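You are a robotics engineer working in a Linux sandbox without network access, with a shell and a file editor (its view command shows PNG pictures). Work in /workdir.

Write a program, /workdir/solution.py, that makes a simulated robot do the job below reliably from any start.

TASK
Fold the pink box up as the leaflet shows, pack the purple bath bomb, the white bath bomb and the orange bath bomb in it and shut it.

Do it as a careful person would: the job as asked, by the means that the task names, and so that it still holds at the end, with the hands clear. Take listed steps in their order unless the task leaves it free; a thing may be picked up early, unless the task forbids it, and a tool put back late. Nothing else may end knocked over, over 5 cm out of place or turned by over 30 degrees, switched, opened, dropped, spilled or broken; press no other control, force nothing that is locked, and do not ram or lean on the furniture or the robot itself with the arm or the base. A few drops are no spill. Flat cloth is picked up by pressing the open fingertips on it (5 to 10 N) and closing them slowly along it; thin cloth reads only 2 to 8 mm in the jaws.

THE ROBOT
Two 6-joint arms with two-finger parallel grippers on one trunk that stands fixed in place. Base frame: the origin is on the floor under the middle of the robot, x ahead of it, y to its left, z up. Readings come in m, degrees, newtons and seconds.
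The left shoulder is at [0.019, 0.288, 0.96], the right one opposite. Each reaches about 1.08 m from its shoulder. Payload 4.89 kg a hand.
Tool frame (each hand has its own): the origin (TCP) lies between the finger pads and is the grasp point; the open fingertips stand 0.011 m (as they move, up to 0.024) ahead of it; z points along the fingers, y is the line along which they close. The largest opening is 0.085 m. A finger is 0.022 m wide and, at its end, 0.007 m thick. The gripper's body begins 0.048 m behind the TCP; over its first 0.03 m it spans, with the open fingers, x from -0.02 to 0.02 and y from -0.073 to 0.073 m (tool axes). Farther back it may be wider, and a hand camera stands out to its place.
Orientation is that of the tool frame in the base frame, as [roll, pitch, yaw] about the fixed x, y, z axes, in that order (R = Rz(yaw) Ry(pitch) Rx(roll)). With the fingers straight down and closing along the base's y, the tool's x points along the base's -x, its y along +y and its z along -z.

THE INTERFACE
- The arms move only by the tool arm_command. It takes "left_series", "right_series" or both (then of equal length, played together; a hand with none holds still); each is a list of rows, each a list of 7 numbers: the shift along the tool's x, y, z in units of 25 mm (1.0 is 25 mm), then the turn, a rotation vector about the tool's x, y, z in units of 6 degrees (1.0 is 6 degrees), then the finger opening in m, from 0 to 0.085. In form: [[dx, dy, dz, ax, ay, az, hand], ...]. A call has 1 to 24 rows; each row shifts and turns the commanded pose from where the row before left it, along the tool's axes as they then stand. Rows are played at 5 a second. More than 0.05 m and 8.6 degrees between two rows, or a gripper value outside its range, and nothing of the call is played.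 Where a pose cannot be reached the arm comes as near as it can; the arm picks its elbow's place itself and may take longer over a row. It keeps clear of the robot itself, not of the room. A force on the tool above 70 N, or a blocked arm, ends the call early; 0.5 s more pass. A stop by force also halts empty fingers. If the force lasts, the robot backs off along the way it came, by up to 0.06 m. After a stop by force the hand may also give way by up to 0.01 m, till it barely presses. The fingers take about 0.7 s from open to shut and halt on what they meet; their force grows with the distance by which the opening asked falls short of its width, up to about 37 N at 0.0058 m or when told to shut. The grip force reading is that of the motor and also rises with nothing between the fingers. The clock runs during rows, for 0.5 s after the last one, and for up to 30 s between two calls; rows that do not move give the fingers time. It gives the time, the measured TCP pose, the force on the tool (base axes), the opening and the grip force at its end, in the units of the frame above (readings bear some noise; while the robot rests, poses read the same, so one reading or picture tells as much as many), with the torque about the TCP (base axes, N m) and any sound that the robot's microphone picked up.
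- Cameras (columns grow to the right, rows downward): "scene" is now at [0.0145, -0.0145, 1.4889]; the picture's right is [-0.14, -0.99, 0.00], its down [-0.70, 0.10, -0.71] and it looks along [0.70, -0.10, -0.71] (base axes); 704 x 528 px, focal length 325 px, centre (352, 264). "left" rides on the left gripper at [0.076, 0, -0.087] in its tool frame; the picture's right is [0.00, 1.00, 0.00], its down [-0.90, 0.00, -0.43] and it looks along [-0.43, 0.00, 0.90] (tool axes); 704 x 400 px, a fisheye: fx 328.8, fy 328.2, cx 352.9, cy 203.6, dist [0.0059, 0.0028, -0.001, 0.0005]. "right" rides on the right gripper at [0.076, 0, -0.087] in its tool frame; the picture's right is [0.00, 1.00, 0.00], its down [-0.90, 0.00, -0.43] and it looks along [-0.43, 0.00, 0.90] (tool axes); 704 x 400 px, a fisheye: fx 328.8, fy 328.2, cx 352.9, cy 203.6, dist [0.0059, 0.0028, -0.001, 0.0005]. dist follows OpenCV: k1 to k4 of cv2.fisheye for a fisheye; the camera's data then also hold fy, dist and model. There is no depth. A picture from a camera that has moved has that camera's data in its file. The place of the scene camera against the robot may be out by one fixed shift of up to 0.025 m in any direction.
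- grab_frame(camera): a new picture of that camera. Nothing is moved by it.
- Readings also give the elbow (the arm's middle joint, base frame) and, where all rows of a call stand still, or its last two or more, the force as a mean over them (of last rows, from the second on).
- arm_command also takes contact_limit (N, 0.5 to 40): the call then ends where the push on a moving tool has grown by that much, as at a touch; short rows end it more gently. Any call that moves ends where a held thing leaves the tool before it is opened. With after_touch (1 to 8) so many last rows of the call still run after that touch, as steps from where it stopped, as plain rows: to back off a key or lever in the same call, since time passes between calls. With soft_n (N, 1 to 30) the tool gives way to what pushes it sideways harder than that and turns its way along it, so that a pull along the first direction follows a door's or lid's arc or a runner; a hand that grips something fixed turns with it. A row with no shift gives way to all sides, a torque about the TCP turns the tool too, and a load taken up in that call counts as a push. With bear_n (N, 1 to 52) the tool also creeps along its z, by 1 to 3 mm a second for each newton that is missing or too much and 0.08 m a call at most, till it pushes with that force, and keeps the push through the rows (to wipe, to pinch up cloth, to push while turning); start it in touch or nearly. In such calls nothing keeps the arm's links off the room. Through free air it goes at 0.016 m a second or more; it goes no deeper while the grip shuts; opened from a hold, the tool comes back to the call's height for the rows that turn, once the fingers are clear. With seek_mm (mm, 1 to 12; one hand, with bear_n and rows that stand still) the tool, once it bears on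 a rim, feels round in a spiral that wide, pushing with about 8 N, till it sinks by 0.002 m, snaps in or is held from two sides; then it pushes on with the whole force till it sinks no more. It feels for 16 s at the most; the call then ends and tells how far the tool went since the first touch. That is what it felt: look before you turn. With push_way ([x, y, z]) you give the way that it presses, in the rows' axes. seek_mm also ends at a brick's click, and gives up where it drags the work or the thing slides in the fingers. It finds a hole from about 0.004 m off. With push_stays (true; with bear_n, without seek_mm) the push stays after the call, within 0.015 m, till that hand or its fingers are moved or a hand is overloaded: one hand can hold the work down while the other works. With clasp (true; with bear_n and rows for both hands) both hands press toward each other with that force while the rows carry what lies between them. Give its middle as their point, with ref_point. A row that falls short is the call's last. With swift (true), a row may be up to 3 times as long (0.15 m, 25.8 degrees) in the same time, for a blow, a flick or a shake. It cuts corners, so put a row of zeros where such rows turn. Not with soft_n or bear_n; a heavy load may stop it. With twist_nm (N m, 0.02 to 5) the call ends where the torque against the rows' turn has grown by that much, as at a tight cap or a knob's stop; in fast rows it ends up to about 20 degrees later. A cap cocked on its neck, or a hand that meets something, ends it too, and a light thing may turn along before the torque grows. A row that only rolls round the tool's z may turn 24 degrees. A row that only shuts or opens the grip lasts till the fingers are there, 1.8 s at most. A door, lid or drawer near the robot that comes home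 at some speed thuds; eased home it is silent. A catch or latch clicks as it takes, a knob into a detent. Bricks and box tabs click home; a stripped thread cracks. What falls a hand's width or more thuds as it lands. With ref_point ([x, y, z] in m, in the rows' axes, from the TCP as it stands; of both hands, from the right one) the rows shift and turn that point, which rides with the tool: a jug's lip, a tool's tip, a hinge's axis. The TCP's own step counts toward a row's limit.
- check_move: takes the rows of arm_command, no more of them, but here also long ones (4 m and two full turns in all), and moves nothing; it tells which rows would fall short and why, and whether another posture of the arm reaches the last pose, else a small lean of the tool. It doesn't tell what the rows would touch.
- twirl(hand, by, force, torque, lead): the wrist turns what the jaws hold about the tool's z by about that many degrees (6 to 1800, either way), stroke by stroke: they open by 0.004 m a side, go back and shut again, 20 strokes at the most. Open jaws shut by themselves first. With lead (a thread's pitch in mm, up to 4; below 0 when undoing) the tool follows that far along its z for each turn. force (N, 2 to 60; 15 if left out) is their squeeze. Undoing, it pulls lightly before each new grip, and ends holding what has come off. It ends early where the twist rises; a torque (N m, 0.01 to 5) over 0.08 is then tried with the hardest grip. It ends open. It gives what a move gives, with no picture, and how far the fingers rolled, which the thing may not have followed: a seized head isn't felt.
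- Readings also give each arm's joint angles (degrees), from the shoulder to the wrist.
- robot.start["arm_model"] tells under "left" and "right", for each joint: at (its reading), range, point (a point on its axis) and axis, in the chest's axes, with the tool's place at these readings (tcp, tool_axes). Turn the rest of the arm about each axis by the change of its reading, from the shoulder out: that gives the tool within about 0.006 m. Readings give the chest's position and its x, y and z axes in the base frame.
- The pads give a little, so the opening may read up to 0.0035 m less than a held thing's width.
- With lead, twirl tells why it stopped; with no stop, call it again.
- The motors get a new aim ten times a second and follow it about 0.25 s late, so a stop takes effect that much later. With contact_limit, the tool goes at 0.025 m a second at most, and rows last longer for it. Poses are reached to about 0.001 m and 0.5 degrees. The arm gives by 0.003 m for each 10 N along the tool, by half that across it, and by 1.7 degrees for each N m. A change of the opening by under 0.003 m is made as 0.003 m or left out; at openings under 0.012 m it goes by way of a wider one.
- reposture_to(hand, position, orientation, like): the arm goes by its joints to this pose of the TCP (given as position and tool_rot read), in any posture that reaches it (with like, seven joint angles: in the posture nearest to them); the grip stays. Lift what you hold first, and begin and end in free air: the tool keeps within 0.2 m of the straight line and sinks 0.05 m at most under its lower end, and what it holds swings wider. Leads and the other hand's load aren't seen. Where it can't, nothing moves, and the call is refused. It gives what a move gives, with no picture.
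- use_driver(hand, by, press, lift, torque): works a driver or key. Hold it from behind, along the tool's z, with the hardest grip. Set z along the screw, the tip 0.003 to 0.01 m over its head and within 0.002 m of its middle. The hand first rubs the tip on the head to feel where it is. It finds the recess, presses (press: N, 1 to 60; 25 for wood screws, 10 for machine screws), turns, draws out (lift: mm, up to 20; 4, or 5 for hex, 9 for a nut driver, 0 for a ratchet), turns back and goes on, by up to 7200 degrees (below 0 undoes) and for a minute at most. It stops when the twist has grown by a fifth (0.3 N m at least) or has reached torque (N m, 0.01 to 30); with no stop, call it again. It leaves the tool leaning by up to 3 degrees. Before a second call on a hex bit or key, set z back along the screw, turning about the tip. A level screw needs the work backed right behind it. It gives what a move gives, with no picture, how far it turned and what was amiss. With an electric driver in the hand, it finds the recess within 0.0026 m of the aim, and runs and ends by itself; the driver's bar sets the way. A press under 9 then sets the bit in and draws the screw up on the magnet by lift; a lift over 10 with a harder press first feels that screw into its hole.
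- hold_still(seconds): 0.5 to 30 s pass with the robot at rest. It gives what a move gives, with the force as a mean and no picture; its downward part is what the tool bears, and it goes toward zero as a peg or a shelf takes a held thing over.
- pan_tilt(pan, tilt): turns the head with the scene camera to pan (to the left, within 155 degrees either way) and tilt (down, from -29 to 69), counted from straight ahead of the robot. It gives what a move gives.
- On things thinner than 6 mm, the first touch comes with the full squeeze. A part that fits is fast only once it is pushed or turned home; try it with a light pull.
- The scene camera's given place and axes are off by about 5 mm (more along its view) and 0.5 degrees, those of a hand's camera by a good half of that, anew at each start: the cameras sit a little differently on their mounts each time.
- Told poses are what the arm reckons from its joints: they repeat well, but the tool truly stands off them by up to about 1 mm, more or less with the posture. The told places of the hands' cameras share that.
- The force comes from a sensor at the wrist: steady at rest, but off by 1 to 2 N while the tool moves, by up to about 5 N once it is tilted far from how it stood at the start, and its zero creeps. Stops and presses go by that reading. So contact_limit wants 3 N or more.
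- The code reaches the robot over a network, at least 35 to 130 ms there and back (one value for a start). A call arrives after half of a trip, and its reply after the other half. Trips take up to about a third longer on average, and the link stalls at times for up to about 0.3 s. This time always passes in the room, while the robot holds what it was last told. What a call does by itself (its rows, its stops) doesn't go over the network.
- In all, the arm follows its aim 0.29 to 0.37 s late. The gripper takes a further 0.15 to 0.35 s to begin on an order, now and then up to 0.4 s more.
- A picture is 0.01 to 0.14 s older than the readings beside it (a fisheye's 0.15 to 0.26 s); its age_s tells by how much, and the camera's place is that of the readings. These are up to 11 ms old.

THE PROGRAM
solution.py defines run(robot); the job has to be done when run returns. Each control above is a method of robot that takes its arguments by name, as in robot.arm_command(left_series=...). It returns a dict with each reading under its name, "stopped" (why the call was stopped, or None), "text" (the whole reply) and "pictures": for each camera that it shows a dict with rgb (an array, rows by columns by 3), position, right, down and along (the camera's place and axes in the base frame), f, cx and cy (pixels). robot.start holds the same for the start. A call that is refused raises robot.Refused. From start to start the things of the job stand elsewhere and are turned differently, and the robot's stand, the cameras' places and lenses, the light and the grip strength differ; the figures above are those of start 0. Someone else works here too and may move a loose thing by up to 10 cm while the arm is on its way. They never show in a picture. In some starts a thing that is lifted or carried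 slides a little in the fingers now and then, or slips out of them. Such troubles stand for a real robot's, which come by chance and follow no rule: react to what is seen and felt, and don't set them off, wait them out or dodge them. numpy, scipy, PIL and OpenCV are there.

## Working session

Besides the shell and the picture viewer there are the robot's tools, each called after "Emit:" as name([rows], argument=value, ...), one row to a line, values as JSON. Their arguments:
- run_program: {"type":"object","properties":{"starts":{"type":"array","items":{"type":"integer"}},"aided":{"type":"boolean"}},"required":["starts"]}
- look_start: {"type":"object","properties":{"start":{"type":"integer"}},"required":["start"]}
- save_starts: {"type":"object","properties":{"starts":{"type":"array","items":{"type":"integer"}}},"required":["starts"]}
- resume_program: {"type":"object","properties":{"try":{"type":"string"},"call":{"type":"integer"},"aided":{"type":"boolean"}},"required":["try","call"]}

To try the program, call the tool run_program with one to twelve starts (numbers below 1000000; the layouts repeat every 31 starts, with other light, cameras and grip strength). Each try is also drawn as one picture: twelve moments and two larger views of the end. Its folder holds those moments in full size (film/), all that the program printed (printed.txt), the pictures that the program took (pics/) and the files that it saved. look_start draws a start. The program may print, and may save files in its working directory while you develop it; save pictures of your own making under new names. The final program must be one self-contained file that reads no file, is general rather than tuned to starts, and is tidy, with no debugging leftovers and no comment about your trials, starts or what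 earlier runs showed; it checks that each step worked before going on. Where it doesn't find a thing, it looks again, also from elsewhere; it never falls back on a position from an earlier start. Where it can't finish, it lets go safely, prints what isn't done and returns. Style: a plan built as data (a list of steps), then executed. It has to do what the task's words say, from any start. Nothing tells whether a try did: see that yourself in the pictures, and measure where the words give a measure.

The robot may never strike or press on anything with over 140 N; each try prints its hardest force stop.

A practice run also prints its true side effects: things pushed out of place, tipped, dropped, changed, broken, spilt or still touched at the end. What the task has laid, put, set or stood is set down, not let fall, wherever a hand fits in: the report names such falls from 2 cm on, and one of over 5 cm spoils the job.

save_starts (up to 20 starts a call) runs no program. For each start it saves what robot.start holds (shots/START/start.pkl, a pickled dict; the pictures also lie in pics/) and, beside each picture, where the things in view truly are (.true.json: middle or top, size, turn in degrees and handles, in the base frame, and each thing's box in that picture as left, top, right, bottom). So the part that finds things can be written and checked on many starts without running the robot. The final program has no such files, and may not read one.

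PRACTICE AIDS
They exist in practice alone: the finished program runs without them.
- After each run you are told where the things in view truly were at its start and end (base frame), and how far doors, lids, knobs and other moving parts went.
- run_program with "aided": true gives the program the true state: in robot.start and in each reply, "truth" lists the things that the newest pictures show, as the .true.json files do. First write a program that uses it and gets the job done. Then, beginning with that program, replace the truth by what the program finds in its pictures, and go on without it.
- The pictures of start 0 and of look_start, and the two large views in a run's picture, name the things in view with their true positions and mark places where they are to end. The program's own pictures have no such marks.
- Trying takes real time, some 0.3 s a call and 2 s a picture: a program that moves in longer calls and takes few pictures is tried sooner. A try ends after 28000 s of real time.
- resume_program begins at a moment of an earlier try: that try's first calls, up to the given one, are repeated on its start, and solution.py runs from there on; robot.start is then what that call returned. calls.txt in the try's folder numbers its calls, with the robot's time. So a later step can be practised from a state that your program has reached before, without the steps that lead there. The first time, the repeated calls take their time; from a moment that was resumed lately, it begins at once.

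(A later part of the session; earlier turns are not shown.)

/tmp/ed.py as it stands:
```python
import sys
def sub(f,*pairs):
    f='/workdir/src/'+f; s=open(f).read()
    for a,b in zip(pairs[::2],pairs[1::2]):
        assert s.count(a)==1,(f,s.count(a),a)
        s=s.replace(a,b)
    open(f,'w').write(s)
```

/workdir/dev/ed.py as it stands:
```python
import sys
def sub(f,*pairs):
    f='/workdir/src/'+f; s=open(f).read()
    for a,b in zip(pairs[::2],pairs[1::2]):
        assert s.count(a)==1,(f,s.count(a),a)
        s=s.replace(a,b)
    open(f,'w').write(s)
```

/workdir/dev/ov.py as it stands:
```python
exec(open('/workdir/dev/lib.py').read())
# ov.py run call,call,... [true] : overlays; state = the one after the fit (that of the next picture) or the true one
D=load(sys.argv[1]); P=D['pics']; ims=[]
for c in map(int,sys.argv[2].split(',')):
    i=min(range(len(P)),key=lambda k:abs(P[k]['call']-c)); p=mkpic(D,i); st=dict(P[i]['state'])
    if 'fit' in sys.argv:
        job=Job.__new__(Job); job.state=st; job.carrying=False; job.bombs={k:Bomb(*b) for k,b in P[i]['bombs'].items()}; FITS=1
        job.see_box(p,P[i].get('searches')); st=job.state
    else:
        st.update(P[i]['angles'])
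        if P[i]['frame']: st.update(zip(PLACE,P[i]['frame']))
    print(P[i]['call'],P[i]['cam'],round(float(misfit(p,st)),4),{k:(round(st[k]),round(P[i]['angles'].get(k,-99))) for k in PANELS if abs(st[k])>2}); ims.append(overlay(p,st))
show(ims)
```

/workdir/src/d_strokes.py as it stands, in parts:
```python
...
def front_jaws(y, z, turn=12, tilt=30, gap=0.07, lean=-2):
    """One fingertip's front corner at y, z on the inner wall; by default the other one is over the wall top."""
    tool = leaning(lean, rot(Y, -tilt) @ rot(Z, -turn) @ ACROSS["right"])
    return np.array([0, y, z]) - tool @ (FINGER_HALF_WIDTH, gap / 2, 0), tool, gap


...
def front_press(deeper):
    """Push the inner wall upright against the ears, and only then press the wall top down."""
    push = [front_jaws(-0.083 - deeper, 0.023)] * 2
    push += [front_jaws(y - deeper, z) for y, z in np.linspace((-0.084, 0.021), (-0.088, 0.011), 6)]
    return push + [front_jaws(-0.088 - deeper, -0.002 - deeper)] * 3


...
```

Emit:
resume_program(try="050_start2", call=151, aided=true)

```text
start 2: the program ran to its end; ended at 402 s after 12 calls; force stops 0; side effects: kueh box is still touched; picture: runs/052_start2/film.png
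truly, at the start (base frame, m): pink box middle [0.859, 0.227, 0.741], turned -2.0 degrees; purple bath bomb middle [0.772, -0.13, 0.75], turned 161.0 degrees; pink box inside top [0.859, 0.228, 0.743], turned -2.0 degrees; white bath bomb middle [0.904, -0.148, 0.751], turned -137.0 degrees; orange bath bomb middle [0.966, -0.069, 0.75], turned 169.0 degrees; pink box left back ear middle [0.756, 0.342, 0.741], turned to 0.0 degrees (shut 90.0, open 0.0); pink box left side middle [0.752, 0.23, 0.741], turned to -0.0 degrees (shut 90.0, open 0.0); pink box left lid wing middle [0.769, 0.452, 0.741], turned to 0.0 degrees (shut 90.0, open 0.0); pink box left front ear middle [0.749, 0.118, 0.741], turned to -0.0 degrees (shut 90.0, open 0.0); pink box back wall middle [0.863, 0.339, 0.741], turned to -0.0 degrees (shut 90.0, open 0.0); pink box lid middle [0.866, 0.446, 0.741], turned to 0.0 degrees (shut 90.0, open 0.0)
truly, at the end (base frame, m): pink box middle [0.776, 0.151, 0.741], turned 1.0 degrees; purple bath bomb middle [0.772, -0.13, 0.75], turned 161.0 degrees; pink box inside top [0.776, 0.153, 0.743], turned 1.0 degrees; white bath bomb middle [0.904, -0.148, 0.751], turned -137.0 degrees; orange bath bomb middle [0.966, -0.069, 0.75], turned 169.0 degrees; pink box right back ear middle [0.827, 0.237, 0.767], turned to 87.6 degrees (shut 90.0, open 0.0); pink box left back ear middle [0.72, 0.234, 0.767], turned to 87.5 degrees (shut 90.0, open 0.0); pink box back wall middle [0.773, 0.263, 0.741], turned to 0.2 degrees (shut 90.0, open 0.0); pink box right side middle [0.858, 0.153, 0.767], turned to 88.8 degrees (shut 90.0, open 0.0); pink box left side middle [0.694, 0.149, 0.767], turned to 88.8 degrees (shut 90.0, open 0.0); pink box inner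 wall middle [0.778, 0.071, 0.769], turned to 99.6 degrees (shut 90.0, open 0.0); pink box front wall middle [0.778, 0.064, 0.767], turned to 89.5 degrees (shut 90.0, open 0.0); pink box wall top middle [0.778, 0.067, 0.793], turned to 79.5 degrees (shut 90.0, open 0.0); pink box right front ear middle [0.831, 0.069, 0.768], turned to 89.6 degrees (shut 90.0, open 0.0); pink box left front ear middle [0.725, 0.066, 0.768], turned to 89.6 degrees (shut 90.0, open 0.0); pink box lid middle [0.771, 0.37, 0.742], turned to -0.2 degrees (shut 90.0, open 0.0)
truly, parts that move: pink box left back ear turns from 90 (shut) to 0 (open) degrees: 0 at the start, 0 to 87.6 on the way, 87.5 at the end; pink box left side turns from 90 (shut) to 0 (open) degrees: -0 at the start, -0 to 89.2 on the way, 88.8 at the end; pink box left lid wing turns from 90 (shut) to 0 (open) degrees: 0 at the start, 0 to 0 on the way, 0 at the end; pink box left front ear turns from 90 (shut) to 0 (open) degrees: -0 at the start, -0 to 90.1 on the way, 89.6 at the end; pink box back wall turns from 90 (shut) to 0 (open) degrees: -0 at the start, -0 to 0.4 on the way, 0.2 at the end; pink box lid turns from 90 (shut) to 0 (open) degrees: 0 at the start, -0.4 to 0 on the way, -0.2 at the end; pink box right back ear turns from 90 (shut) to 0 (open) degrees: 87.7 at the start, 87.6 to 87.7 on the way, 87.6 at the end; pink box right side turns from 90 (shut) to 0 (open) degrees: 86.4 at the start, 86.4 to 89.2 on the way, 88.8 at the end
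```

```bash
cd /workdir; ./lg
```

```text
#### /workdir/runs/052_start2
== 8 roll the front wall over and lock it (call 151, real 60s)
  152 374s travel<travel r[10.3 -112.6 80.3] F[0.6 -1.0 0.9] g60 ns:88 fs:86 nbe:88 nfe:88 fbe:88 ffe:88 FW:52 wt:39 iw:74
  153 375s lock_front<action r[11.2 -112.6 49.8] F[0.9 -0.7 1.3] g60
  154 380s lock_front<action r[32.4 -60.5 47.9] F[1.0 1.4 1.3] g70 fs:88 nfe:89 ffe:89 FW:87 wt:45 iw:100
  155 382s lock_front<action r[31.8 -55.3 48.2] F[0.3 1.1 0.9] g70
  156 384s lock_front<action r[31.8 -72.2 44.0] F[1.7 7.8 -0.4] g70 FW:91 wt:54 iw:122
  157 388s lock_front<action r[28.9 -73.0 34.5] F[-9.5 21.4 25.5] g76 wt:76 iw:104
  158 390s lock_front<action l[1.5 21.0 5.3] F[-0.7 -0.1 3.5] g0 r[32.5 -74.0 39.9] F[0.4 1.7 1.6] g70 wt:73 iw:106 stopped in row 9 (right hand): the held thing left the tool
  159 395s lock_front<action l[1.1 19.3 4.0] F[7.6 -9.9 42.9] g0 r[28.4 -77.3 34.2] F[-5.8 23.3 29.3] g75 box[-1.6 -2.7]-0.4 ns:89 FW:90 wt:81 iw:100 heard: click, click
  160 397s lock_front<action l[2.0 19.8 5.2] F[-0.6 1.2 4.7] g0 r[32.8 -63.9 46.1] F[0.1 -0.3 0.5] g62 box[-0.9 -2.4]-0.4 wt:80 stopped in row 6 (right hand): the held thing left the tool
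  161 398s lock_front<action l[1.9 20.2 4.0] F[8.8 -7.8 43.9] g0 r[30.1 -46.5 58.5] F[0.5 -0.0 0.6] g71 box[-0.6 -2.4]-0.3
  162 402s view<look r[9.4 -111.0 182.4] F[0.3 -0.5 0.1] g0 box[-0.9 -2.4]-0.4
 * see right ok mis0.007 @(0.776,0.152,0.7398,1.1) err[-0.1 1.0 -0.2]-0.17 ns:88 fs:88 nbe:85/88 nfe:89 fbe:85/88 ffe:89 FW:89 wt:80 iw:99 cpu0.5
== 9 crease the near wing (call 163, real 107s)
== end real 107s {'ns': 88.8, 'fs': 88.8, 'nbe': 87.5, 'nfe': 89.6, 'fbe': 87.6, 'ffe': 89.6, 'FW': 89.5, 'wt': 79.5, 'iw': 99.6, 'BW': 0.2, 'lid': -0.2}
```

```bash
cd /workdir; python3 - <<'E'
exec(open('/workdir/dev/ed.py').read())
sub('d_strokes.py', 'front_jaws(-0.088 - deeper, -0.002 - deeper)', 'front_jaws(-0.088 - deeper, -0.005 - 1.5 * deeper)')
E
./build
```

```text
1761 lines 91282 bytes
```

Emit:
run_program(starts=[0,1,8,6,9,3], aided=true)

```text
start 0: the program ran to its end; ended at 743 s after 291 calls; force stops 0; side effects: none; picture: runs/053_start0/film.png
truly, at the start (base frame, m): pink box middle [0.73, 0.008, 0.741], turned -15.0 degrees; purple bath bomb middle [0.673, -0.277, 0.75], turned 125.0 degrees; pink box inside top [0.73, 0.01, 0.743], turned -15.0 degrees; white bath bomb middle [0.818, -0.364, 0.751], turned 29.0 degrees; orange bath bomb middle [0.861, -0.237, 0.75], turned 94.0 degrees; pink box left back ear middle [0.655, 0.144, 0.741], turned to 0.0 degrees (shut 90.0, open 0.0); pink box left side middle [0.626, 0.036, 0.741], turned to -0.0 degrees (shut 90.0, open 0.0); pink box back wall middle [0.759, 0.116, 0.741], turned to -0.0 degrees (shut 90.0, open 0.0); pink box left lid wing middle [0.694, 0.248, 0.741], turned to 0.0 degrees (shut 90.0, open 0.0); pink box left front ear middle [0.597, -0.073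, 0.741], turned to -0.0 degrees (shut 90.0, open 0.0); pink box lid middle [0.787, 0.22, 0.741], turned to 0.0 degrees (shut 90.0, open 0.0); pink box front wall middle [0.701, -0.101, 0.741], turned to -0.0 degrees (shut 90.0, open 0.0); pink box wall top middle [0.693, -0.128, 0.741], turned to -0.0 degrees (shut 90.0, open 0.0); pink box right back ear middle [0.862, 0.088, 0.741], turned to 0.0 degrees (shut 90.0, open 0.0); pink box right side middle [0.833, -0.02, 0.741], turned to -0.0 degrees (shut 90.0, open 0.0); pink box inner wall middle [0.686, -0.156, 0.741], turned to -0.0 degrees (shut 90.0, open 0.0)
truly, at the end (base frame, m): pink box inside top [0.713, 0.019, 0.743], turned 2.0 degrees
truly, parts that move: pink box left back ear turns from 90 (shut) to 0 (open) degrees: 0 at the start, -27.9 to 153.3 on the way, 90 at the end; pink box left side turns from 90 (shut) to 0 (open) degrees: -0 at the start, -0 to 146.5 on the way, 89.5 at the end; pink box back wall turns from 90 (shut) to 0 (open) degrees: -0 at the start, -0.2 to 90.5 on the way, 90.4 at the end; pink box left lid wing turns from 90 (shut) to 0 (open) degrees: 0 at the start, 0 to 101.8 on the way, 87.9 at the end; pink box left front ear turns from 90 (shut) to 0 (open) degrees: -0 at the start, -27.9 to 157 on the way, 89.6 at the end; pink box lid turns from 90 (shut) to 0 (open) degrees: 0 at the start, -0.4 to 92.1 on the way, 92.1 at the end; pink box front wall turns from 90 (shut) to 0 (open) degrees: -0 at the start, -1.2 to 90.6 on the way, 89.5 at the end; pink box wall top turns from 90 (shut) to 0 (open) degrees: -0 at the start, -0.2 to 82.2 on the way, 80.8 at the end
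The box is folded, packed and shut.

start 1: the program ran to its end; ended at 687 s after 265 calls; force stops 0; side effects: none; picture: runs/053_start1/film.png
truly, at the start (base frame, m): pink box middle [0.752, -0.011, 0.741], turned 1.0 degrees; purple bath bomb middle [0.678, -0.289, 0.75], turned 148.0 degrees; pink box inside top [0.752, -0.009, 0.743], turned 1.0 degrees; white bath bomb middle [0.838, -0.285, 0.751], turned -41.0 degrees; orange bath bomb middle [0.955, -0.172, 0.75], turned 141.0 degrees; pink box left back ear middle [0.643, 0.099, 0.741], turned to 0.0 degrees (shut 90.0, open 0.0); pink box left side middle [0.645, -0.013, 0.741], turned to -0.0 degrees (shut 90.0, open 0.0); pink box left lid wing middle [0.652, 0.21, 0.741], turned to 0.0 degrees (shut 90.0, open 0.0); pink box back wall middle [0.75, 0.101, 0.741], turned to -0.0 degrees (shut 90.0, open 0.0); pink box lid middle [0.749, 0.208, 0.741], turned to 0.0 degrees (shut 90.0, open 0.0); pink box left front ear middle [0.647, -0.125, 0.741], turned to -0.0 degrees (shut 90.0, open 0.0); pink box inner wall middle [0.755, -0.181, 0.741], turned to -0.0 degrees (shut 90.0, open 0.0); pink box lid flap middle [0.747, 0.311, 0.741], turned to 0.0 degrees (shut 90.0, open 0.0); pink box wall top middle [0.754, -0.152, 0.741], turned to -0.0 degrees (shut 90.0, open 0.0); pink box front wall middle [0.754, -0.123, 0.741], turned to -0.0 degrees (shut 90.0, open 0.0); pink box right back ear middle [0.857, 0.102, 0.741], turned to 0.0 degrees (shut 90.0, open 0.0)
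truly, at the end (base frame, m): pink box inside top [0.719, 0.005, 0.743], turned 0.0 degrees
truly, parts that move: pink box left back ear turns from 90 (shut) to 0 (open) degrees: 0 at the start, -38.4 to 152.4 on the way, 89.9 at the end; pink box left side turns from 90 (shut) to 0 (open) degrees: -0 at the start, -0 to 149.2 on the way, 89.5 at the end; pink box left lid wing turns from 90 (shut) to 0 (open) degrees: 0 at the start, 0 to 103.8 on the way, 87.9 at the end; pink box back wall turns from 90 (shut) to 0 (open) degrees: -0 at the start, -0.2 to 90.5 on the way, 90.4 at the end; pink box lid turns from 90 (shut) to 0 (open) degrees: 0 at the start, -0.4 to 92.1 on the way, 92.1 at the end; pink box left front ear turns from 90 (shut) to 0 (open) degrees: -0 at the start, -38.5 to 155.9 on the way, 89.6 at the end; pink box inner wall turns from 90 (shut) to 0 (open) degrees: -0 at the start, -0 to 129.1 on the way, 98.1 at the end; pink box lid flap turns from 90 (shut) to 0 (open) degrees: 0 at the start, 0 to 165 on the way, 98.6 at the end
The box is folded, packed and shut.

start 8: the program ran to its end; ended at 369 s after 133 calls; force stops 0; side effects: none; picture: runs/053_start8/film.png
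truly, at the start (base frame, m): pink box middle [0.728, 0.19, 0.741], turned -44.0 degrees; purple bath bomb middle [0.543, 0.004, 0.75], turned -113.0 degrees; pink box inside top [0.73, 0.191, 0.743], turned -44.0 degrees; white bath bomb middle [0.524, -0.122, 0.751], turned 129.0 degrees; orange bath bomb middle [0.658, -0.095, 0.75], turned 0.0 degrees; pink box left back ear middle [0.729, 0.344, 0.741], turned to 0.0 degrees (shut 90.0, open 0.0); pink box left side middle [0.651, 0.264, 0.741], turned to -0.0 degrees (shut 90.0, open 0.0); pink box left lid wing middle [0.814, 0.417, 0.741], turned to 0.0 degrees (shut 90.0, open 0.0); pink box right front ear middle [0.727, 0.034, 0.741], turned to -0.0 degrees (shut 90.0, open 0.0); pink box left front ear middle [0.573, 0.183, 0.741], turned to -0.0 degrees (shut 90.0, open 0.0); pink box back wall middle [0.807, 0.27, 0.741], turned to -0.0 degrees (shut 90.0, open 0.0); pink box inner wall middle [0.61, 0.068, 0.741], turned to -0.0 degrees (shut 90.0, open 0.0); pink box wall top middle [0.63, 0.088, 0.741], turned to -0.0 degrees (shut 90.0, open 0.0); pink box lid middle [0.881, 0.347, 0.741], turned to 0.0 degrees (shut 90.0, open 0.0); pink box front wall middle [0.65, 0.109, 0.741], turned to -0.0 degrees (shut 90.0, open 0.0); pink box right side middle [0.805, 0.115, 0.741], turned to -0.0 degrees (shut 90.0, open 0.0)
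truly, at the end (base frame, m): pink box middle [0.723, 0.158, 0.741], turned -36.0 degrees; purple bath bomb middle [0.543, 0.004, 0.75], turned -113.0 degrees; pink box inside top [0.724, 0.159, 0.743], turned -36.0 degrees; white bath bomb middle [0.524, -0.122, 0.751], turned 129.0 degrees; orange bath bomb middle [0.658, -0.095, 0.75], turned 0.0 degrees; pink box left back ear middle [0.716, 0.3, 0.767], turned to -12.8 degrees (shut 90.0, open 0.0); pink box left side middle [0.656, 0.207, 0.767], turned to 86.6 degrees (shut 90.0, open 0.0); pink box left front ear middle [0.585, 0.12, 0.767], turned to -12.8 degrees (shut 90.0, open 0.0); pink box left lid wing middle [0.776, 0.395, 0.742], turned to 0.2 degrees (shut 90.0, open 0.0); pink box back wall middle [0.789, 0.248, 0.741], turned to 0.0 degrees (shut 90.0, open 0.0); pink box right back ear middle [0.828, 0.202, 0.769], turned to 60.4 degrees (shut 90.0, open 0.0); pink box lid middle [0.852, 0.335, 0.741], turned to -0.0 degrees (shut 90.0, open 0.0)
truly, parts that move: pink box left back ear turns from 90 (shut) to 0 (open) degrees: 0 at the start, -27.9 to 0.1 on the way, -12.8 at the end; pink box left side turns from 90 (shut) to 0 (open) degrees: -0 at the start, -0 to 146.8 on the way, 86.6 at the end; pink box left lid wing turns from 90 (shut) to 0 (open) degrees: 0 at the start, 0 to 0.2 on the way, 0.2 at the end; pink box right front ear turns from 90 (shut) to 0 (open) degrees: -0 at the start, -54.1 to -0 on the way, -28.1 at the end; pink box left front ear turns from 90 (shut) to 0 (open) degrees: -0 at the start, -27.9 to -0 on the way, -12.8 at the end; pink box back wall turns from 90 (shut) to 0 (open) degrees: -0 at the start, -0 to 0.2 on the way, 0 at the end; pink box inner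 wall turns from 90 (shut) to 0 (open) degrees: -0 at the start, -0 to -0 on the way, -0 at the end; pink box wall top turns from 90 (shut) to 0 (open) degrees: -0 at the start, -0 to 0.6 on the way, 0.5 at the end
Stopped: the far back ear is stuck. Not done: fold in the far back ear, fold in the near back ear, fold in the far front ear, fold in the near front ear, prise up the inner wall, roll the front wall over and lock it, crease the near wing, fold up the far wing, fold up the flap, pack the purple bath bomb, pack the white bath bomb, pack the orange bath bomb, prise up the lid, shut the lid.

start 6: the program ran to its end; ended at 229 s after 110 calls; force stops 0; side effects: none; picture: runs/053_start6/film.png
truly, at the start (base frame, m): pink box middle [0.785, 0.145, 0.741], turned 30.0 degrees; purple bath bomb middle [0.801, -0.174, 0.75], turned -145.0 degrees; pink box inside top [0.784, 0.147, 0.743], turned 30.0 degrees; white bath bomb middle [0.7, -0.059, 0.751], turned -152.0 degrees; orange bath bomb middle [0.923, -0.106, 0.75], turned 166.0 degrees; pink box left lid wing middle [0.589, 0.288, 0.741], turned to 0.0 degrees (shut 90.0, open 0.0); pink box lid middle [0.674, 0.334, 0.741], turned to 0.0 degrees (shut 90.0, open 0.0); pink box lid flap middle [0.622, 0.423, 0.741], turned to 0.0 degrees (shut 90.0, open 0.0); pink box left back ear middle [0.636, 0.188, 0.741], turned to 0.0 degrees (shut 90.0, open 0.0); pink box back wall middle [0.728, 0.242, 0.741], turned to -0.0 degrees (shut 90.0, open 0.0); pink box right lid wing middle [0.756, 0.386, 0.741], turned to 0.0 degrees (shut 90.0, open 0.0); pink box right back ear middle [0.821, 0.296, 0.741], turned to 0.0 degrees (shut 90.0, open 0.0); pink box left side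 middle [0.693, 0.091, 0.741], turned to -0.0 degrees (shut 90.0, open 0.0); pink box right side middle [0.878, 0.2, 0.741], turned to -0.0 degrees (shut 90.0, open 0.0); pink box left front ear middle [0.75, -0.006, 0.741], turned to -0.0 degrees (shut 90.0, open 0.0)
truly, at the end (base frame, m): pink box middle [0.708, 0.146, 0.741], turned 6.0 degrees; purple bath bomb middle [0.801, -0.174, 0.75], turned -145.0 degrees; pink box inside top [0.708, 0.148, 0.743], turned 6.0 degrees; white bath bomb middle [0.729, -0.254, 0.751], turned -168.0 degrees; orange bath bomb middle [0.923, -0.106, 0.75], turned 166.0 degrees; pink box left lid wing middle [0.589, 0.358, 0.742], turned to 0.3 degrees (shut 90.0, open 0.0); pink box left back ear middle [0.59, 0.247, 0.742], turned to 0.1 degrees (shut 90.0, open 0.0); pink box lid middle [0.686, 0.364, 0.741], turned to -0.0 degrees (shut 90.0, open 0.0); pink box lid flap middle [0.675, 0.466, 0.742], turned to 0.2 degrees (shut 90.0, open 0.0); pink box back wall middle [0.697, 0.258, 0.741], turned to 0.0 degrees (shut 90.0, open 0.0); pink box right lid wing middle [0.782, 0.378, 0.742], turned to 0.2 degrees (shut 90.0, open 0.0); pink box left side middle [0.601, 0.135, 0.742], turned to 0.1 degrees (shut 90.0, open 0.0); pink box right back ear middle [0.803, 0.268, 0.742], turned to 0.1 degrees (shut 90.0, open 0.0)
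truly, parts that move: pink box left lid wing turns from 90 (shut) to 0 (open) degrees: 0 at the start, 0 to 0.3 on the way, 0.3 at the end; pink box lid turns from 90 (shut) to 0 (open) degrees: 0 at the start, -0.1 to 0.1 on the way, -0 at the end; pink box lid flap turns from 90 (shut) to 0 (open) degrees: 0 at the start, 0 to 0.3 on the way, 0.2 at the end; pink box left back ear turns from 90 (shut) to 0 (open) degrees: 0 at the start, 0 to 0.1 on the way, 0.1 at the end; pink box back wall turns from 90 (shut) to 0 (open) degrees: -0 at the start, -0.1 to 0.1 on the way, 0 at the end; pink box right lid wing turns from 90 (shut) to 0 (open) degrees: 0 at the start, 0 to 0.2 on the way, 0.2 at the end; pink box right back ear turns from 90 (shut) to 0 (open) degrees: 0 at the start, 0 to 0.1 on the way, 0.1 at the end; pink box left side turns from 90 (shut) to 0 (open) degrees: -0 at the start, -0 to 0.1 on the way, 0.1 at the end
Stopped: the near side slipped off the finger. Not done: fold up the near side, fold up the far side, fold in the far back ear, fold in the near back ear, fold in the far front ear, fold in the near front ear, prise up the inner wall, roll the front wall over and lock it, crease the near wing, fold up the far wing, fold up the flap, pack the purple bath bomb, pack the white bath bomb, pack the orange bath bomb, prise up the lid, shut the lid.

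start 9: the program ran to its end; ended at 596 s after 216 calls; force stops 0; side effects: none; picture: runs/053_start9/film.png
truly, at the start (base frame, m): pink box middle [0.763, 0.135, 0.741], turned -2.0 degrees; purple bath bomb middle [0.791, -0.183, 0.75], turned -126.0 degrees; pink box inside top [0.763, 0.137, 0.743], turned -2.0 degrees; white bath bomb middle [0.922, -0.153, 0.751], turned 119.0 degrees; orange bath bomb middle [0.956, 0.01, 0.75], turned 85.0 degrees; pink box left back ear middle [0.66, 0.251, 0.741], turned to 0.0 degrees (shut 90.0, open 0.0); pink box left side middle [0.656, 0.14, 0.741], turned to -0.0 degrees (shut 90.0, open 0.0); pink box left lid wing middle [0.675, 0.362, 0.741], turned to 0.0 degrees (shut 90.0, open 0.0); pink box back wall middle [0.767, 0.248, 0.741], turned to -0.0 degrees (shut 90.0, open 0.0); pink box lid middle [0.771, 0.354, 0.741], turned to 0.0 degrees (shut 90.0, open 0.0); pink box inner wall middle [0.756, -0.034, 0.741], turned to -0.0 degrees (shut 90.0, open 0.0); pink box left front ear middle [0.651, 0.027, 0.741], turned to -0.0 degrees (shut 90.0, open 0.0); pink box wall top middle [0.757, -0.006, 0.741], turned to -0.0 degrees (shut 90.0, open 0.0); pink box right back ear middle [0.874, 0.243, 0.741], turned to 0.0 degrees (shut 90.0, open 0.0); pink box lid flap middle [0.776, 0.457, 0.741], turned to 0.0 degrees (shut 90.0, open 0.0); pink box front wall middle [0.758, 0.023, 0.741], turned to -0.0 degrees (shut 90.0, open 0.0)
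truly, at the end (base frame, m): pink box middle [0.739, 0.1, 0.742], turned 1.0 degrees; purple bath bomb middle [0.791, -0.183, 0.75], turned -126.0 degrees; pink box inside top [0.739, 0.102, 0.743], turned 1.0 degrees; white bath bomb middle [0.922, -0.153, 0.751], turned 119.0 degrees; orange bath bomb middle [0.956, 0.01, 0.75], turned 85.0 degrees; pink box left lid wing middle [0.644, 0.321, 0.756], turned to 45.9 degrees (shut 90.0, open 0.0); pink box lid flap middle [0.733, 0.395, 0.762], turned to 103.7 degrees (shut 90.0, open 0.0); pink box left back ear middle [0.684, 0.183, 0.767], turned to 87.6 degrees (shut 90.0, open 0.0); pink box lid middle [0.735, 0.319, 0.741], turned to 0.0 degrees (shut 90.0, open 0.0); pink box right lid wing middle [0.812, 0.324, 0.761], turned to 89.5 degrees (shut 90.0, open 0.0); pink box back wall middle [0.737, 0.212, 0.742], turned to -0.0 degrees (shut 90.0, open 0.0); pink box left side middle [0.657, 0.098, 0.767], turned to 89.9 degrees (shut 90.0, open 0.0); pink box right back ear middle [0.789, 0.185, 0.766], turned to 87.4 degrees (shut 90.0, open 0.0)
truly, parts that move: pink box left back ear turns from 90 (shut) to 0 (open) degrees: 0 at the start, -27.9 to 152.1 on the way, 87.6 at the end; pink box left side turns from 90 (shut) to 0 (open) degrees: -0 at the start, -0 to 146.5 on the way, 89.9 at the end; pink box left lid wing turns from 90 (shut) to 0 (open) degrees: 0 at the start, 0 to 94 on the way, 45.9 at the end; pink box back wall turns from 90 (shut) to 0 (open) degrees: -0 at the start, -0.2 to 0.4 on the way, -0 at the end; pink box lid turns from 90 (shut) to 0 (open) degrees: 0 at the start, -0.4 to 0.2 on the way, 0 at the end; pink box inner wall turns from 90 (shut) to 0 (open) degrees: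 -0 at the start, -0.1 to 136.5 on the way, 96.6 at the end; pink box left front ear turns from 90 (shut) to 0 (open) degrees: -0 at the start, -27.9 to 154.8 on the way, 89.6 at the end; pink box wall top turns from 90 (shut) to 0 (open) degrees: -0 at the start, -0.3 to 84.1 on the way, 82.5 at the end
Stopped: the flap stands at only 89 degrees. Not done: fold up the flap, pack the purple bath bomb, pack the white bath bomb, pack the orange bath bomb, prise up the lid, shut the lid.

start 3: the program ran to its end; ended at 707 s after 285 calls; force stops 0; side effects: none; picture: runs/053_start3/film.png
truly, at the start (base frame, m): pink box middle [0.759, 0.107, 0.741], turned 25.0 degrees; purple bath bomb middle [0.726, -0.166, 0.75], turned 56.0 degrees; pink box inside top [0.759, 0.109, 0.743], turned 25.0 degrees; white bath bomb middle [0.632, -0.119, 0.751], turned 132.0 degrees; orange bath bomb middle [0.874, -0.141, 0.75], turned 18.0 degrees; pink box left back ear middle [0.615, 0.164, 0.741], turned to 0.0 degrees (shut 90.0, open 0.0); pink box left lid wing middle [0.578, 0.269, 0.741], turned to 0.0 degrees (shut 90.0, open 0.0); pink box left side middle [0.662, 0.062, 0.741], turned to -0.0 degrees (shut 90.0, open 0.0); pink box back wall middle [0.712, 0.209, 0.741], turned to -0.0 degrees (shut 90.0, open 0.0); pink box lid middle [0.667, 0.306, 0.741], turned to 0.0 degrees (shut 90.0, open 0.0); pink box left front ear middle [0.71, -0.04, 0.741], turned to -0.0 degrees (shut 90.0, open 0.0); pink box lid flap middle [0.624, 0.399, 0.741], turned to 0.0 degrees (shut 90.0, open 0.0); pink box right back ear middle [0.81, 0.254, 0.741], turned to 0.0 degrees (shut 90.0, open 0.0); pink box front wall middle [0.807, 0.006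, 0.741], turned to -0.0 degrees (shut 90.0, open 0.0); pink box right lid wing middle [0.754, 0.35, 0.741], turned to 0.0 degrees (shut 90.0, open 0.0); pink box inner wall middle [0.831, -0.047, 0.741], turned to -0.0 degrees (shut 90.0, open 0.0)
truly, at the end (base frame, m): pink box inside top [0.691, 0.146, 0.743], turned 1.0 degrees; pink box back wall middle [0.69, 0.23, 0.767], turned to 90.4 degrees (shut 90.0, open 0.0); pink box left lid wing middle [0.613, 0.145, 0.769], turned to 87.9 degrees (shut 90.0, open 0.0); pink box lid middle [0.691, 0.149, 0.789], turned to 92.1 degrees (shut 90.0, open 0.0); pink box left side middle [0.609, 0.143, 0.767], turned to 89.5 degrees (shut 90.0, open 0.0); pink box right lid wing middle [0.768, 0.147, 0.769], turned to 90.1 degrees (shut 90.0, open 0.0); pink box right side middle [0.772, 0.145, 0.767], turned to 90.6 degrees (shut 90.0, open 0.0); pink box wall top middle [0.692, 0.061, 0.793], turned to 81.7 degrees (shut 90.0, open 0.0); pink box lid flap middle [0.692, 0.072, 0.765], turned to 99.0 degrees (shut 90.0, open 0.0); pink box inner wall middle [0.692, 0.064, 0.768], turned to 97.4 degrees (shut 90.0, open 0.0); pink box front wall middle [0.692, 0.057, 0.767], turned to 89.5 degrees (shut 90.0, open 0.0)
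truly, parts that move: pink box left back ear turns from 90 (shut) to 0 (open) degrees: 0 at the start, -37 to 151.9 on the way, 89.9 at the end; pink box left lid wing turns from 90 (shut) to 0 (open) degrees: 0 at the start, -0.1 to 103 on the way, 87.9 at the end; pink box left side turns from 90 (shut) to 0 (open) degrees: -0 at the start, -0 to 148.9 on the way, 89.5 at the end; pink box back wall turns from 90 (shut) to 0 (open) degrees: -0 at the start, -0.2 to 90.5 on the way, 90.4 at the end; pink box lid turns from 90 (shut) to 0 (open) degrees: 0 at the start, -0.4 to 92.1 on the way, 92.1 at the end; pink box left front ear turns from 90 (shut) to 0 (open) degrees: -0 at the start, -37 to 154.5 on the way, 89.6 at the end; pink box lid flap turns from 90 (shut) to 0 (open) degrees: 0 at the start, 0 to 165.6 on the way, 99 at the end; pink box right back ear turns from 90 (shut) to 0 (open) degrees: 0 at the start, -43.9 to 152.5 on the way, 89.9 at the end
The box is folded, packed and shut.
```

```bash
cd /workdir; ./sm 53
```

```text
#### 053_start0 The box is folded, packed and shut.
   1  (call 22)  * slide to [0.7195 0.0171 0.7405] -1.0658141036401503e-14
   1  (call 22)  * see left BAD mis0.047 @(0.719,0.017,0.7405,-0.0) err[-9.7 0.9 0.5]6.55  cpu0.2
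   1  (call 22)  * slide to [0.7152 0.0188 0.7405] 3.2081424382379753
   2  (call 61) !! Retry the far side slipped off the finger
   5  (call 96) !! Trouble the far front ear is stuck
   9  (call 161) !! Retry the near wing slipped off the finger
   10 (call 189) !! Retry the far wing slipped off the finger
   743s == end real 1280s {'nbe': 90.0}
#### 053_start1 The box is folded, packed and shut.
   1  (call 22)  * slide to [0.723  0.0088 0.7397] -4.773959005888173e-15
   687s == end real 1108s {}
#### 053_start3 The box is folded, packed and shut.
   1  (call 22)  * slide to [0.6797 0.1466 0.7393] 1.0658141036401503e-14
   1  (call 22)  * see left BAD mis0.102 @(0.680,0.147,0.7393,0.0) err[-29.8 13.1 -0.7]-9.37  cpu0.2
   1  (call 22)  * slide to [0.6638 0.1509 0.7393] -4.61797744410681
   1  (call 22)  * see left BAD mis0.068 @(0.664,0.151,0.7393,-4.6) err[-24.3 2.6 -0.7]-7.18  cpu0.2
   1  (call 22)  * slide to [0.6753 0.1455 0.7393] -1.3017010950447374
   2  (call 71) !! Retry the far side stands at only 85 degrees
   13 (call 217)  * slide to [0.691  0.1436 0.7393] 1.0436096431476471e-14
   707s == end real 1183s {'ns': 89.5, 'fs': 90.6, 'nw': 87.9, 'fw': 90.1, 'flap': 99.0, 'nbe': 89.9, 'nfe': 89.6, 'fbe': 89.9, 'wt': 81.7, 'BW': 90.4, 'lid': 92.1}
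#### 053_start6 Stopped: the near side slipped off the finger. Not done: fold up the near side, fold up the far side, fold in 
   1  (call 22)  * slide to [0.706  0.1452 0.7396] 5.25
   1  (call 22)  * see left BAD mis0.109 @(0.706,0.145,0.7396,5.2) err[-34.9 7.5 -0.4]-10.60  cpu0.2
   1  (call 22)  * slide to [0.688  0.1444 0.7396] -0.233555111012695
   1  (call 22)  * see left BAD mis0.091 @(0.688,0.144,0.7396,-0.2) err[-31.2 0.8 -0.4]-8.97  cpu0.2
   1  (call 22)  * slide to [0.6992 0.1441 0.7396] 3.328931418166336
   1  (call 22) !! Retry the near side slipped off the finger
   1  (call 76) !! Retry the near side slipped off the finger
   1  (call 84) !! Retry the near side slipped off the finger
   1  (call 92) !! Retry the near side slipped off the finger
   1  (call 100) !! Retry the near side slipped off the finger
   229s == end real 341s {'ns': 0.1, 'nw': 0.3, 'fw': 0.2, 'flap': 0.2, 'nbe': 0.1, 'fbe': 0.1, 'BW': 0.0, 'lid': -0.0}
#### 053_start8 Stopped: the far back ear is stuck. Not done: fold in the far back ear, fold in the near back ear, fold in the
   2  (call 41) !! Retry the far side stands at only 84 degrees
   3  (call 60) !! Trouble the far back ear is stuck
   3  (call 66) !! Trouble the far back ear is stuck
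   3  (call 78)  * slide to [0.7257 0.1593 0.7394] -34.74999999999999
   3  (call 78)  * slide to [0.7262 0.1571 0.7394] -33.692565804112355
   3  (call 78) !! Trouble the far back ear is stuck
   3  (call 110) !! Trouble the far back ear is stuck
   3  (call 122) !! Trouble the far back ear is stuck
   369s == end real 542s {'ns': 86.6, 'nw': 0.2, 'nbe': -12.8, 'nfe': -12.8, 'fbe': 60.4, 'BW': 0.0, 'lid': -0.0}
#### 053_start9 Stopped: the flap stands at only 89 degrees. Not done: fold up the flap, pack the purple bath bomb, pack the w
   1  (call 22)  * slide to [0.7421 0.0948 0.7393] -0.500000000000008
   2  (call 51) !! Retry the far side stands at only 83 degrees
   11 (call 174) !! Retry the flap stands at only 89 degrees
   11 (call 186) !! Retry the flap stands at only 89 degrees
   11 (call 193) !! Retry the flap stands at only 89 degrees
   11 (call 200) !! Retry the flap stands at only 89 degrees
   11 (call 207) !! Retry the flap stands at only 89 degrees
   596s == end real 942s {'ns': 89.9, 'nw': 45.9, 'fw': 89.5, 'flap': 103.7, 'nbe': 87.6, 'fbe': 87.4, 'BW': -0.0, 'lid': 0.0}
```

```bash
cd /workdir; ./lg 053_start6 62 76 | cut -c1-150; ./lg 053_start8 41 77 | cut -c1-170 | grep -v "travel<"; ./lg 053_start0 103 106 | cut -c1-170
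```

```text
#### /workdir/runs/053_start6
  62 128s travel<park l[-124.9 228.2 331.0] F[0.4 -0.0 -0.5] g0
  63 131s travel<press r[0.8 -0.9 73.5] F[-1.1 -1.7 1.0] g0
  64 134s press<hold r[-0.0 -0.6 12.9] F[-1.1 -1.3 0.7] g0
  65 136s press<hold r[0.3 -0.4 5.9] F[-8.1 -3.9 35.7] g0
  66 137s press<hold r[0.4 -0.4 6.0] F[-5.6 -2.1 42.5] g0
  67 141s view<look l[10.9 91.5 180.6] F[-0.0 0.5 -0.5] g0
 * see left ok mis0.000 @(0.709,0.146,0.7396,6.2) err[0.3 -0.5 -0.4]0.31  cpu0.2
  69 144s travel<travel l[-146.3 9.1 92.8] F[1.1 0.2 -0.1] g0
  70 146s prise<fold l[-145.5 10.1 8.3] F[0.2 0.3 -0.2] g0
  71 147s prise<fold l[-144.7 9.6 2.9] F[0.6 0.2 0.0] g0
  72 148s prise<fold l[-145.1 9.6 1.7] F[0.2 0.4 -0.1] g0
  73 149s prise<fold l[-143.8 9.4 1.6] F[-30.1 3.3 7.5] g0
  74 153s prise<fold l[-102.6 9.7 40.5] F[0.1 -0.0 -0.7] g0
  75 157s view<look l[10.5 90.3 182.7] F[0.0 0.4 0.1] g0
 * see left ok mis0.000 @(0.709,0.146,0.7396,6.2) err[-0.1 -0.4 -0.4]0.26  cpu0.3
!! Retry the near side slipped off the finger
== 1 fold up the near side (call 76, real 227s)
#### /workdir/runs/053_start8
== 2 fold up the far side (call 41, real 158s)
  43 104s prise<fold l[145.6 10.3 7.6] F[0.6 -0.6 0.6] g0
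  44 105s prise<fold l[145.4 10.0 3.3] F[-0.1 0.1 1.3] g0
  45 106s prise<fold l[145.5 10.0 3.3] F[-1.7 -1.1 4.9] g0
  46 108s prise<fold l[137.9 10.8 3.5] F[13.9 -0.3 4.8] g0
  47 109s prise<fold l[135.8 11.0 3.4] F[17.4 1.1 5.1] g0
  48 113s prise<fold l[108.7 11.0 46.0] F[14.7 -1.5 15.5] g0 box[-2.8 -0.9]0.4 fs:58
  49 114s fold<action l[147.3 9.8 45.3] F[0.5 -0.6 0.0] g0 box[-2.9 -0.7]0.5 fs:26
  50 119s fold<action l[52.2 10.6 29.1] F[4.1 -2.9 11.7] g0 box[-2.9 -0.8]0.5 fs:141 fbe:-12 ffe:-12
  51 130s wait<fold l[51.3 11.1 27.7] F[3.3 -2.4 9.4] g0 r[-2.7 -0.6 5.7] F[-2.9 -1.5 38.4] g0 box[-3.0 -0.7]0.4 fs:144 fbe:-22 ffe:-22
  52 132s fold<action l[118.7 10.0 94.4] F[0.2 -0.5 0.0] g0 box[-3.0 -0.7]0.4 fs:85 fbe:-9 ffe:-9
  53 136s view<look l[10.8 90.6 182.1] F[0.4 -0.0 0.3] g0 box[-2.8 -0.7]0.5
 * see left ok mis0.003 @(0.729,0.191,0.7394,-44.1) err[-0.5 0.8 -0.6]-0.05 ns:86 fs:84/85 nbe:-13 nfe:-14 fbe:-13/-9 ffe:-14/-9 cpu0.7
!! Retry the far side stands at only 84 degrees
== 2 fold up the far side (call 54, real 216s)
  56 146s fold<action l[51.8 10.6 27.0] F[7.7 -2.7 14.7] g0 fs:147 fbe:-27 ffe:-27
  57 156s wait<fold l[49.5 10.5 23.2] F[3.4 -1.6 8.0] g0 r[0.7 -0.6 5.7] F[-2.4 -1.1 38.6] g0 fs:153 fbe:-54 ffe:-54
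  58 159s fold<action l[118.0 10.4 93.5] F[1.3 -0.6 -0.2] g0 fs:91 fbe:-28 ffe:-28
  59 163s view<look l[10.5 90.9 181.6] F[0.4 0.2 -0.1] g0
 * see left ok mis0.011 @(0.729,0.192,0.7394,-44.1) err[-0.7 1.0 -0.6]-0.05 ns:86/87 fs:90/91 nbe:-13 nfe:-14 fbe:-14/-28 ffe:-14/-28 cpu0.7
== 3 fold in the far back ear (call 60, real 256s)
  62 168s fold_ear<action l[145.2 117.9 12.6] F[0.4 -0.2 0.2] g12
  63 175s fold_ear<action l[68.8 86.7 19.2] F[0.9 0.1 0.0] g44 r[1.5 -0.6 6.6] F[0.8 -1.6 3.0] g0 box[-0.5 -3.0]-0.2 fbe:99 TOUCH24l
!! Trouble the far back ear is stuck
 * bombs p[-9 -266]e[-6 2] w[75 -367]e[3 -2] o[151 -254]e[2 -1]
== 3 fold in the far back ear (call 66, real 293s)
  68 193s press<hold r[0.4 -0.2 12.5] F[-0.0 -0.7 -0.8] g0 box[-0.5 -4.9]-0.7
  69 195s press<hold r[0.0 -0.6 5.8] F[-1.1 -7.5 31.6] g0 box[-0.5 -4.9]-0.7
  70 196s press<hold r[0.0 -0.6 5.8] F[-1.8 -5.3 39.0] g0 box[-0.5 -4.9]-0.7
  71 199s view<look l[10.6 90.2 182.7] F[0.4 0.1 0.6] g0 box[-0.5 -4.7]-0.8
 * see left ok mis0.012 @(0.726,0.189,0.7394,-44.9) err[-0.0 0.8 -0.6]0.10 ns:86/87 fs:88 nbe:-13 nfe:-14 fbe:-14/54 ffe:-14/-28 cpu0.5
  74 204s fold_ear<action l[146.1 118.2 13.4] F[1.3 -0.7 0.3] g12
  75 211s fold_ear<action l[69.5 86.2 18.5] F[1.4 0.3 1.1] g34 r[0.5 3.4 6.4] F[-0.6 -1.1 0.9] g0 fs:92 fbe:104 TOUCH24l
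!! Trouble the far back ear is stuck
 * bombs p[-4 -262]e[-6 2] w[78 -362]e[2 -1] o[154 -249]e[1 -1]
#### /workdir/runs/053_start0
  103 263s view<look l[9.6 0.0 181.5] F[-0.4 0.2 -0.4] g0
 * see left ok mis0.000 @(0.722,0.018,0.7405,-0.6) err[-1.3 -0.7 0.5]0.13 ns:88 fs:86 nbe:90 nfe:-14/-13 fbe:86 ffe:-10 cpu0.4
  105 267s travel<travel l[146.6 -117.5 90.0] F[-0.2 -0.8 0.2] g12
  106 268s fold_ear<action l[145.8 -118.6 13.3] F[0.2 -0.6 -0.3] g12
```

```bash
cd /workdir; ./lg 053_start9 174 193 | grep -E "see|fold<|wait" | cut -c1-190; python3 dev/ov.py 053_start9 186,207
```

```text
  181 469s fold<action l[-0.3 358.2 33.3] F[-1.0 -0.3 -0.8] g0 flap:28
  182 474s fold<action l[-0.1 275.7 10.8] F[0.8 0.2 1.7] g0 flap:164
  183 485s wait<fold l[-0.6 275.8 10.3] F[-0.0 -0.5 1.5] g0 r[4.8 187.4 2.5] F[-2.5 -3.3 34.3] g0 flap:165
  184 487s fold<action l[-0.2 337.5 90.0] F[-1.1 -0.1 -1.2] g0 flap:99
 * see left ok mis0.000 @(0.738,0.101,0.7393,0.8) err[-1.4 0.8 -0.7]-0.23 ns:89 fs:91 nw:44/46 fw:88/90 flap:89/99 nbe:89 nfe:89 fbe:88 ffe:89 FW:92 wt:80/83 iw:99/96 cpu0.9
  188 497s fold<action l[-0.4 276.4 11.9] F[-2.1 0.0 1.6] g0 flap:162
  189 498s fold<action l[-0.2 274.9 6.5] F[0.4 0.2 2.7] g0 flap:172
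  190 509s wait<fold l[-0.3 274.9 6.5] F[0.1 -0.6 2.4] g0 r[4.6 187.1 2.5] F[-2.4 -3.1 33.9] g0
  191 512s fold<action l[-0.2 338.5 90.4] F[-1.3 -0.1 -1.9] g0 flap:104
 * see left ok mis0.000 @(0.738,0.102,0.7393,0.9) err[-1.4 1.2 -0.7]-0.20 ns:89 fs:91 nw:44/46 fw:88/90 flap:89/104 nbe:89 nfe:89 fbe:88 ffe:89 FW:92 wt:80/83 iw:99/96 cpu1.0
186 left 0.0 {'front wall': (91, -99), 'wall top': (83, 83), 'inner wall': (96, 96), 'flap': (99, 99), 'near side': (90, 90), 'near wing': (46, 46), 'near back ear': (88, 88), 'near front ear': (89, -99), 'far side': (91, 91), 'far wing': (90, 90), 'far back ear': (88, 88), 'far front ear': (89, -99)}
207 left 0.0 {'front wall': (92, -99), 'wall top': (83, 83), 'inner wall': (96, 96), 'flap': (104, 104), 'near side': (90, 90), 'near wing': (46, 46), 'near back ear': (88, 88), 'near front ear': (89, -99), 'far side': (91, 91), 'far wing': (90, 90), 'far back ear': (87, 87), 'far front ear': (89, -99)}
```

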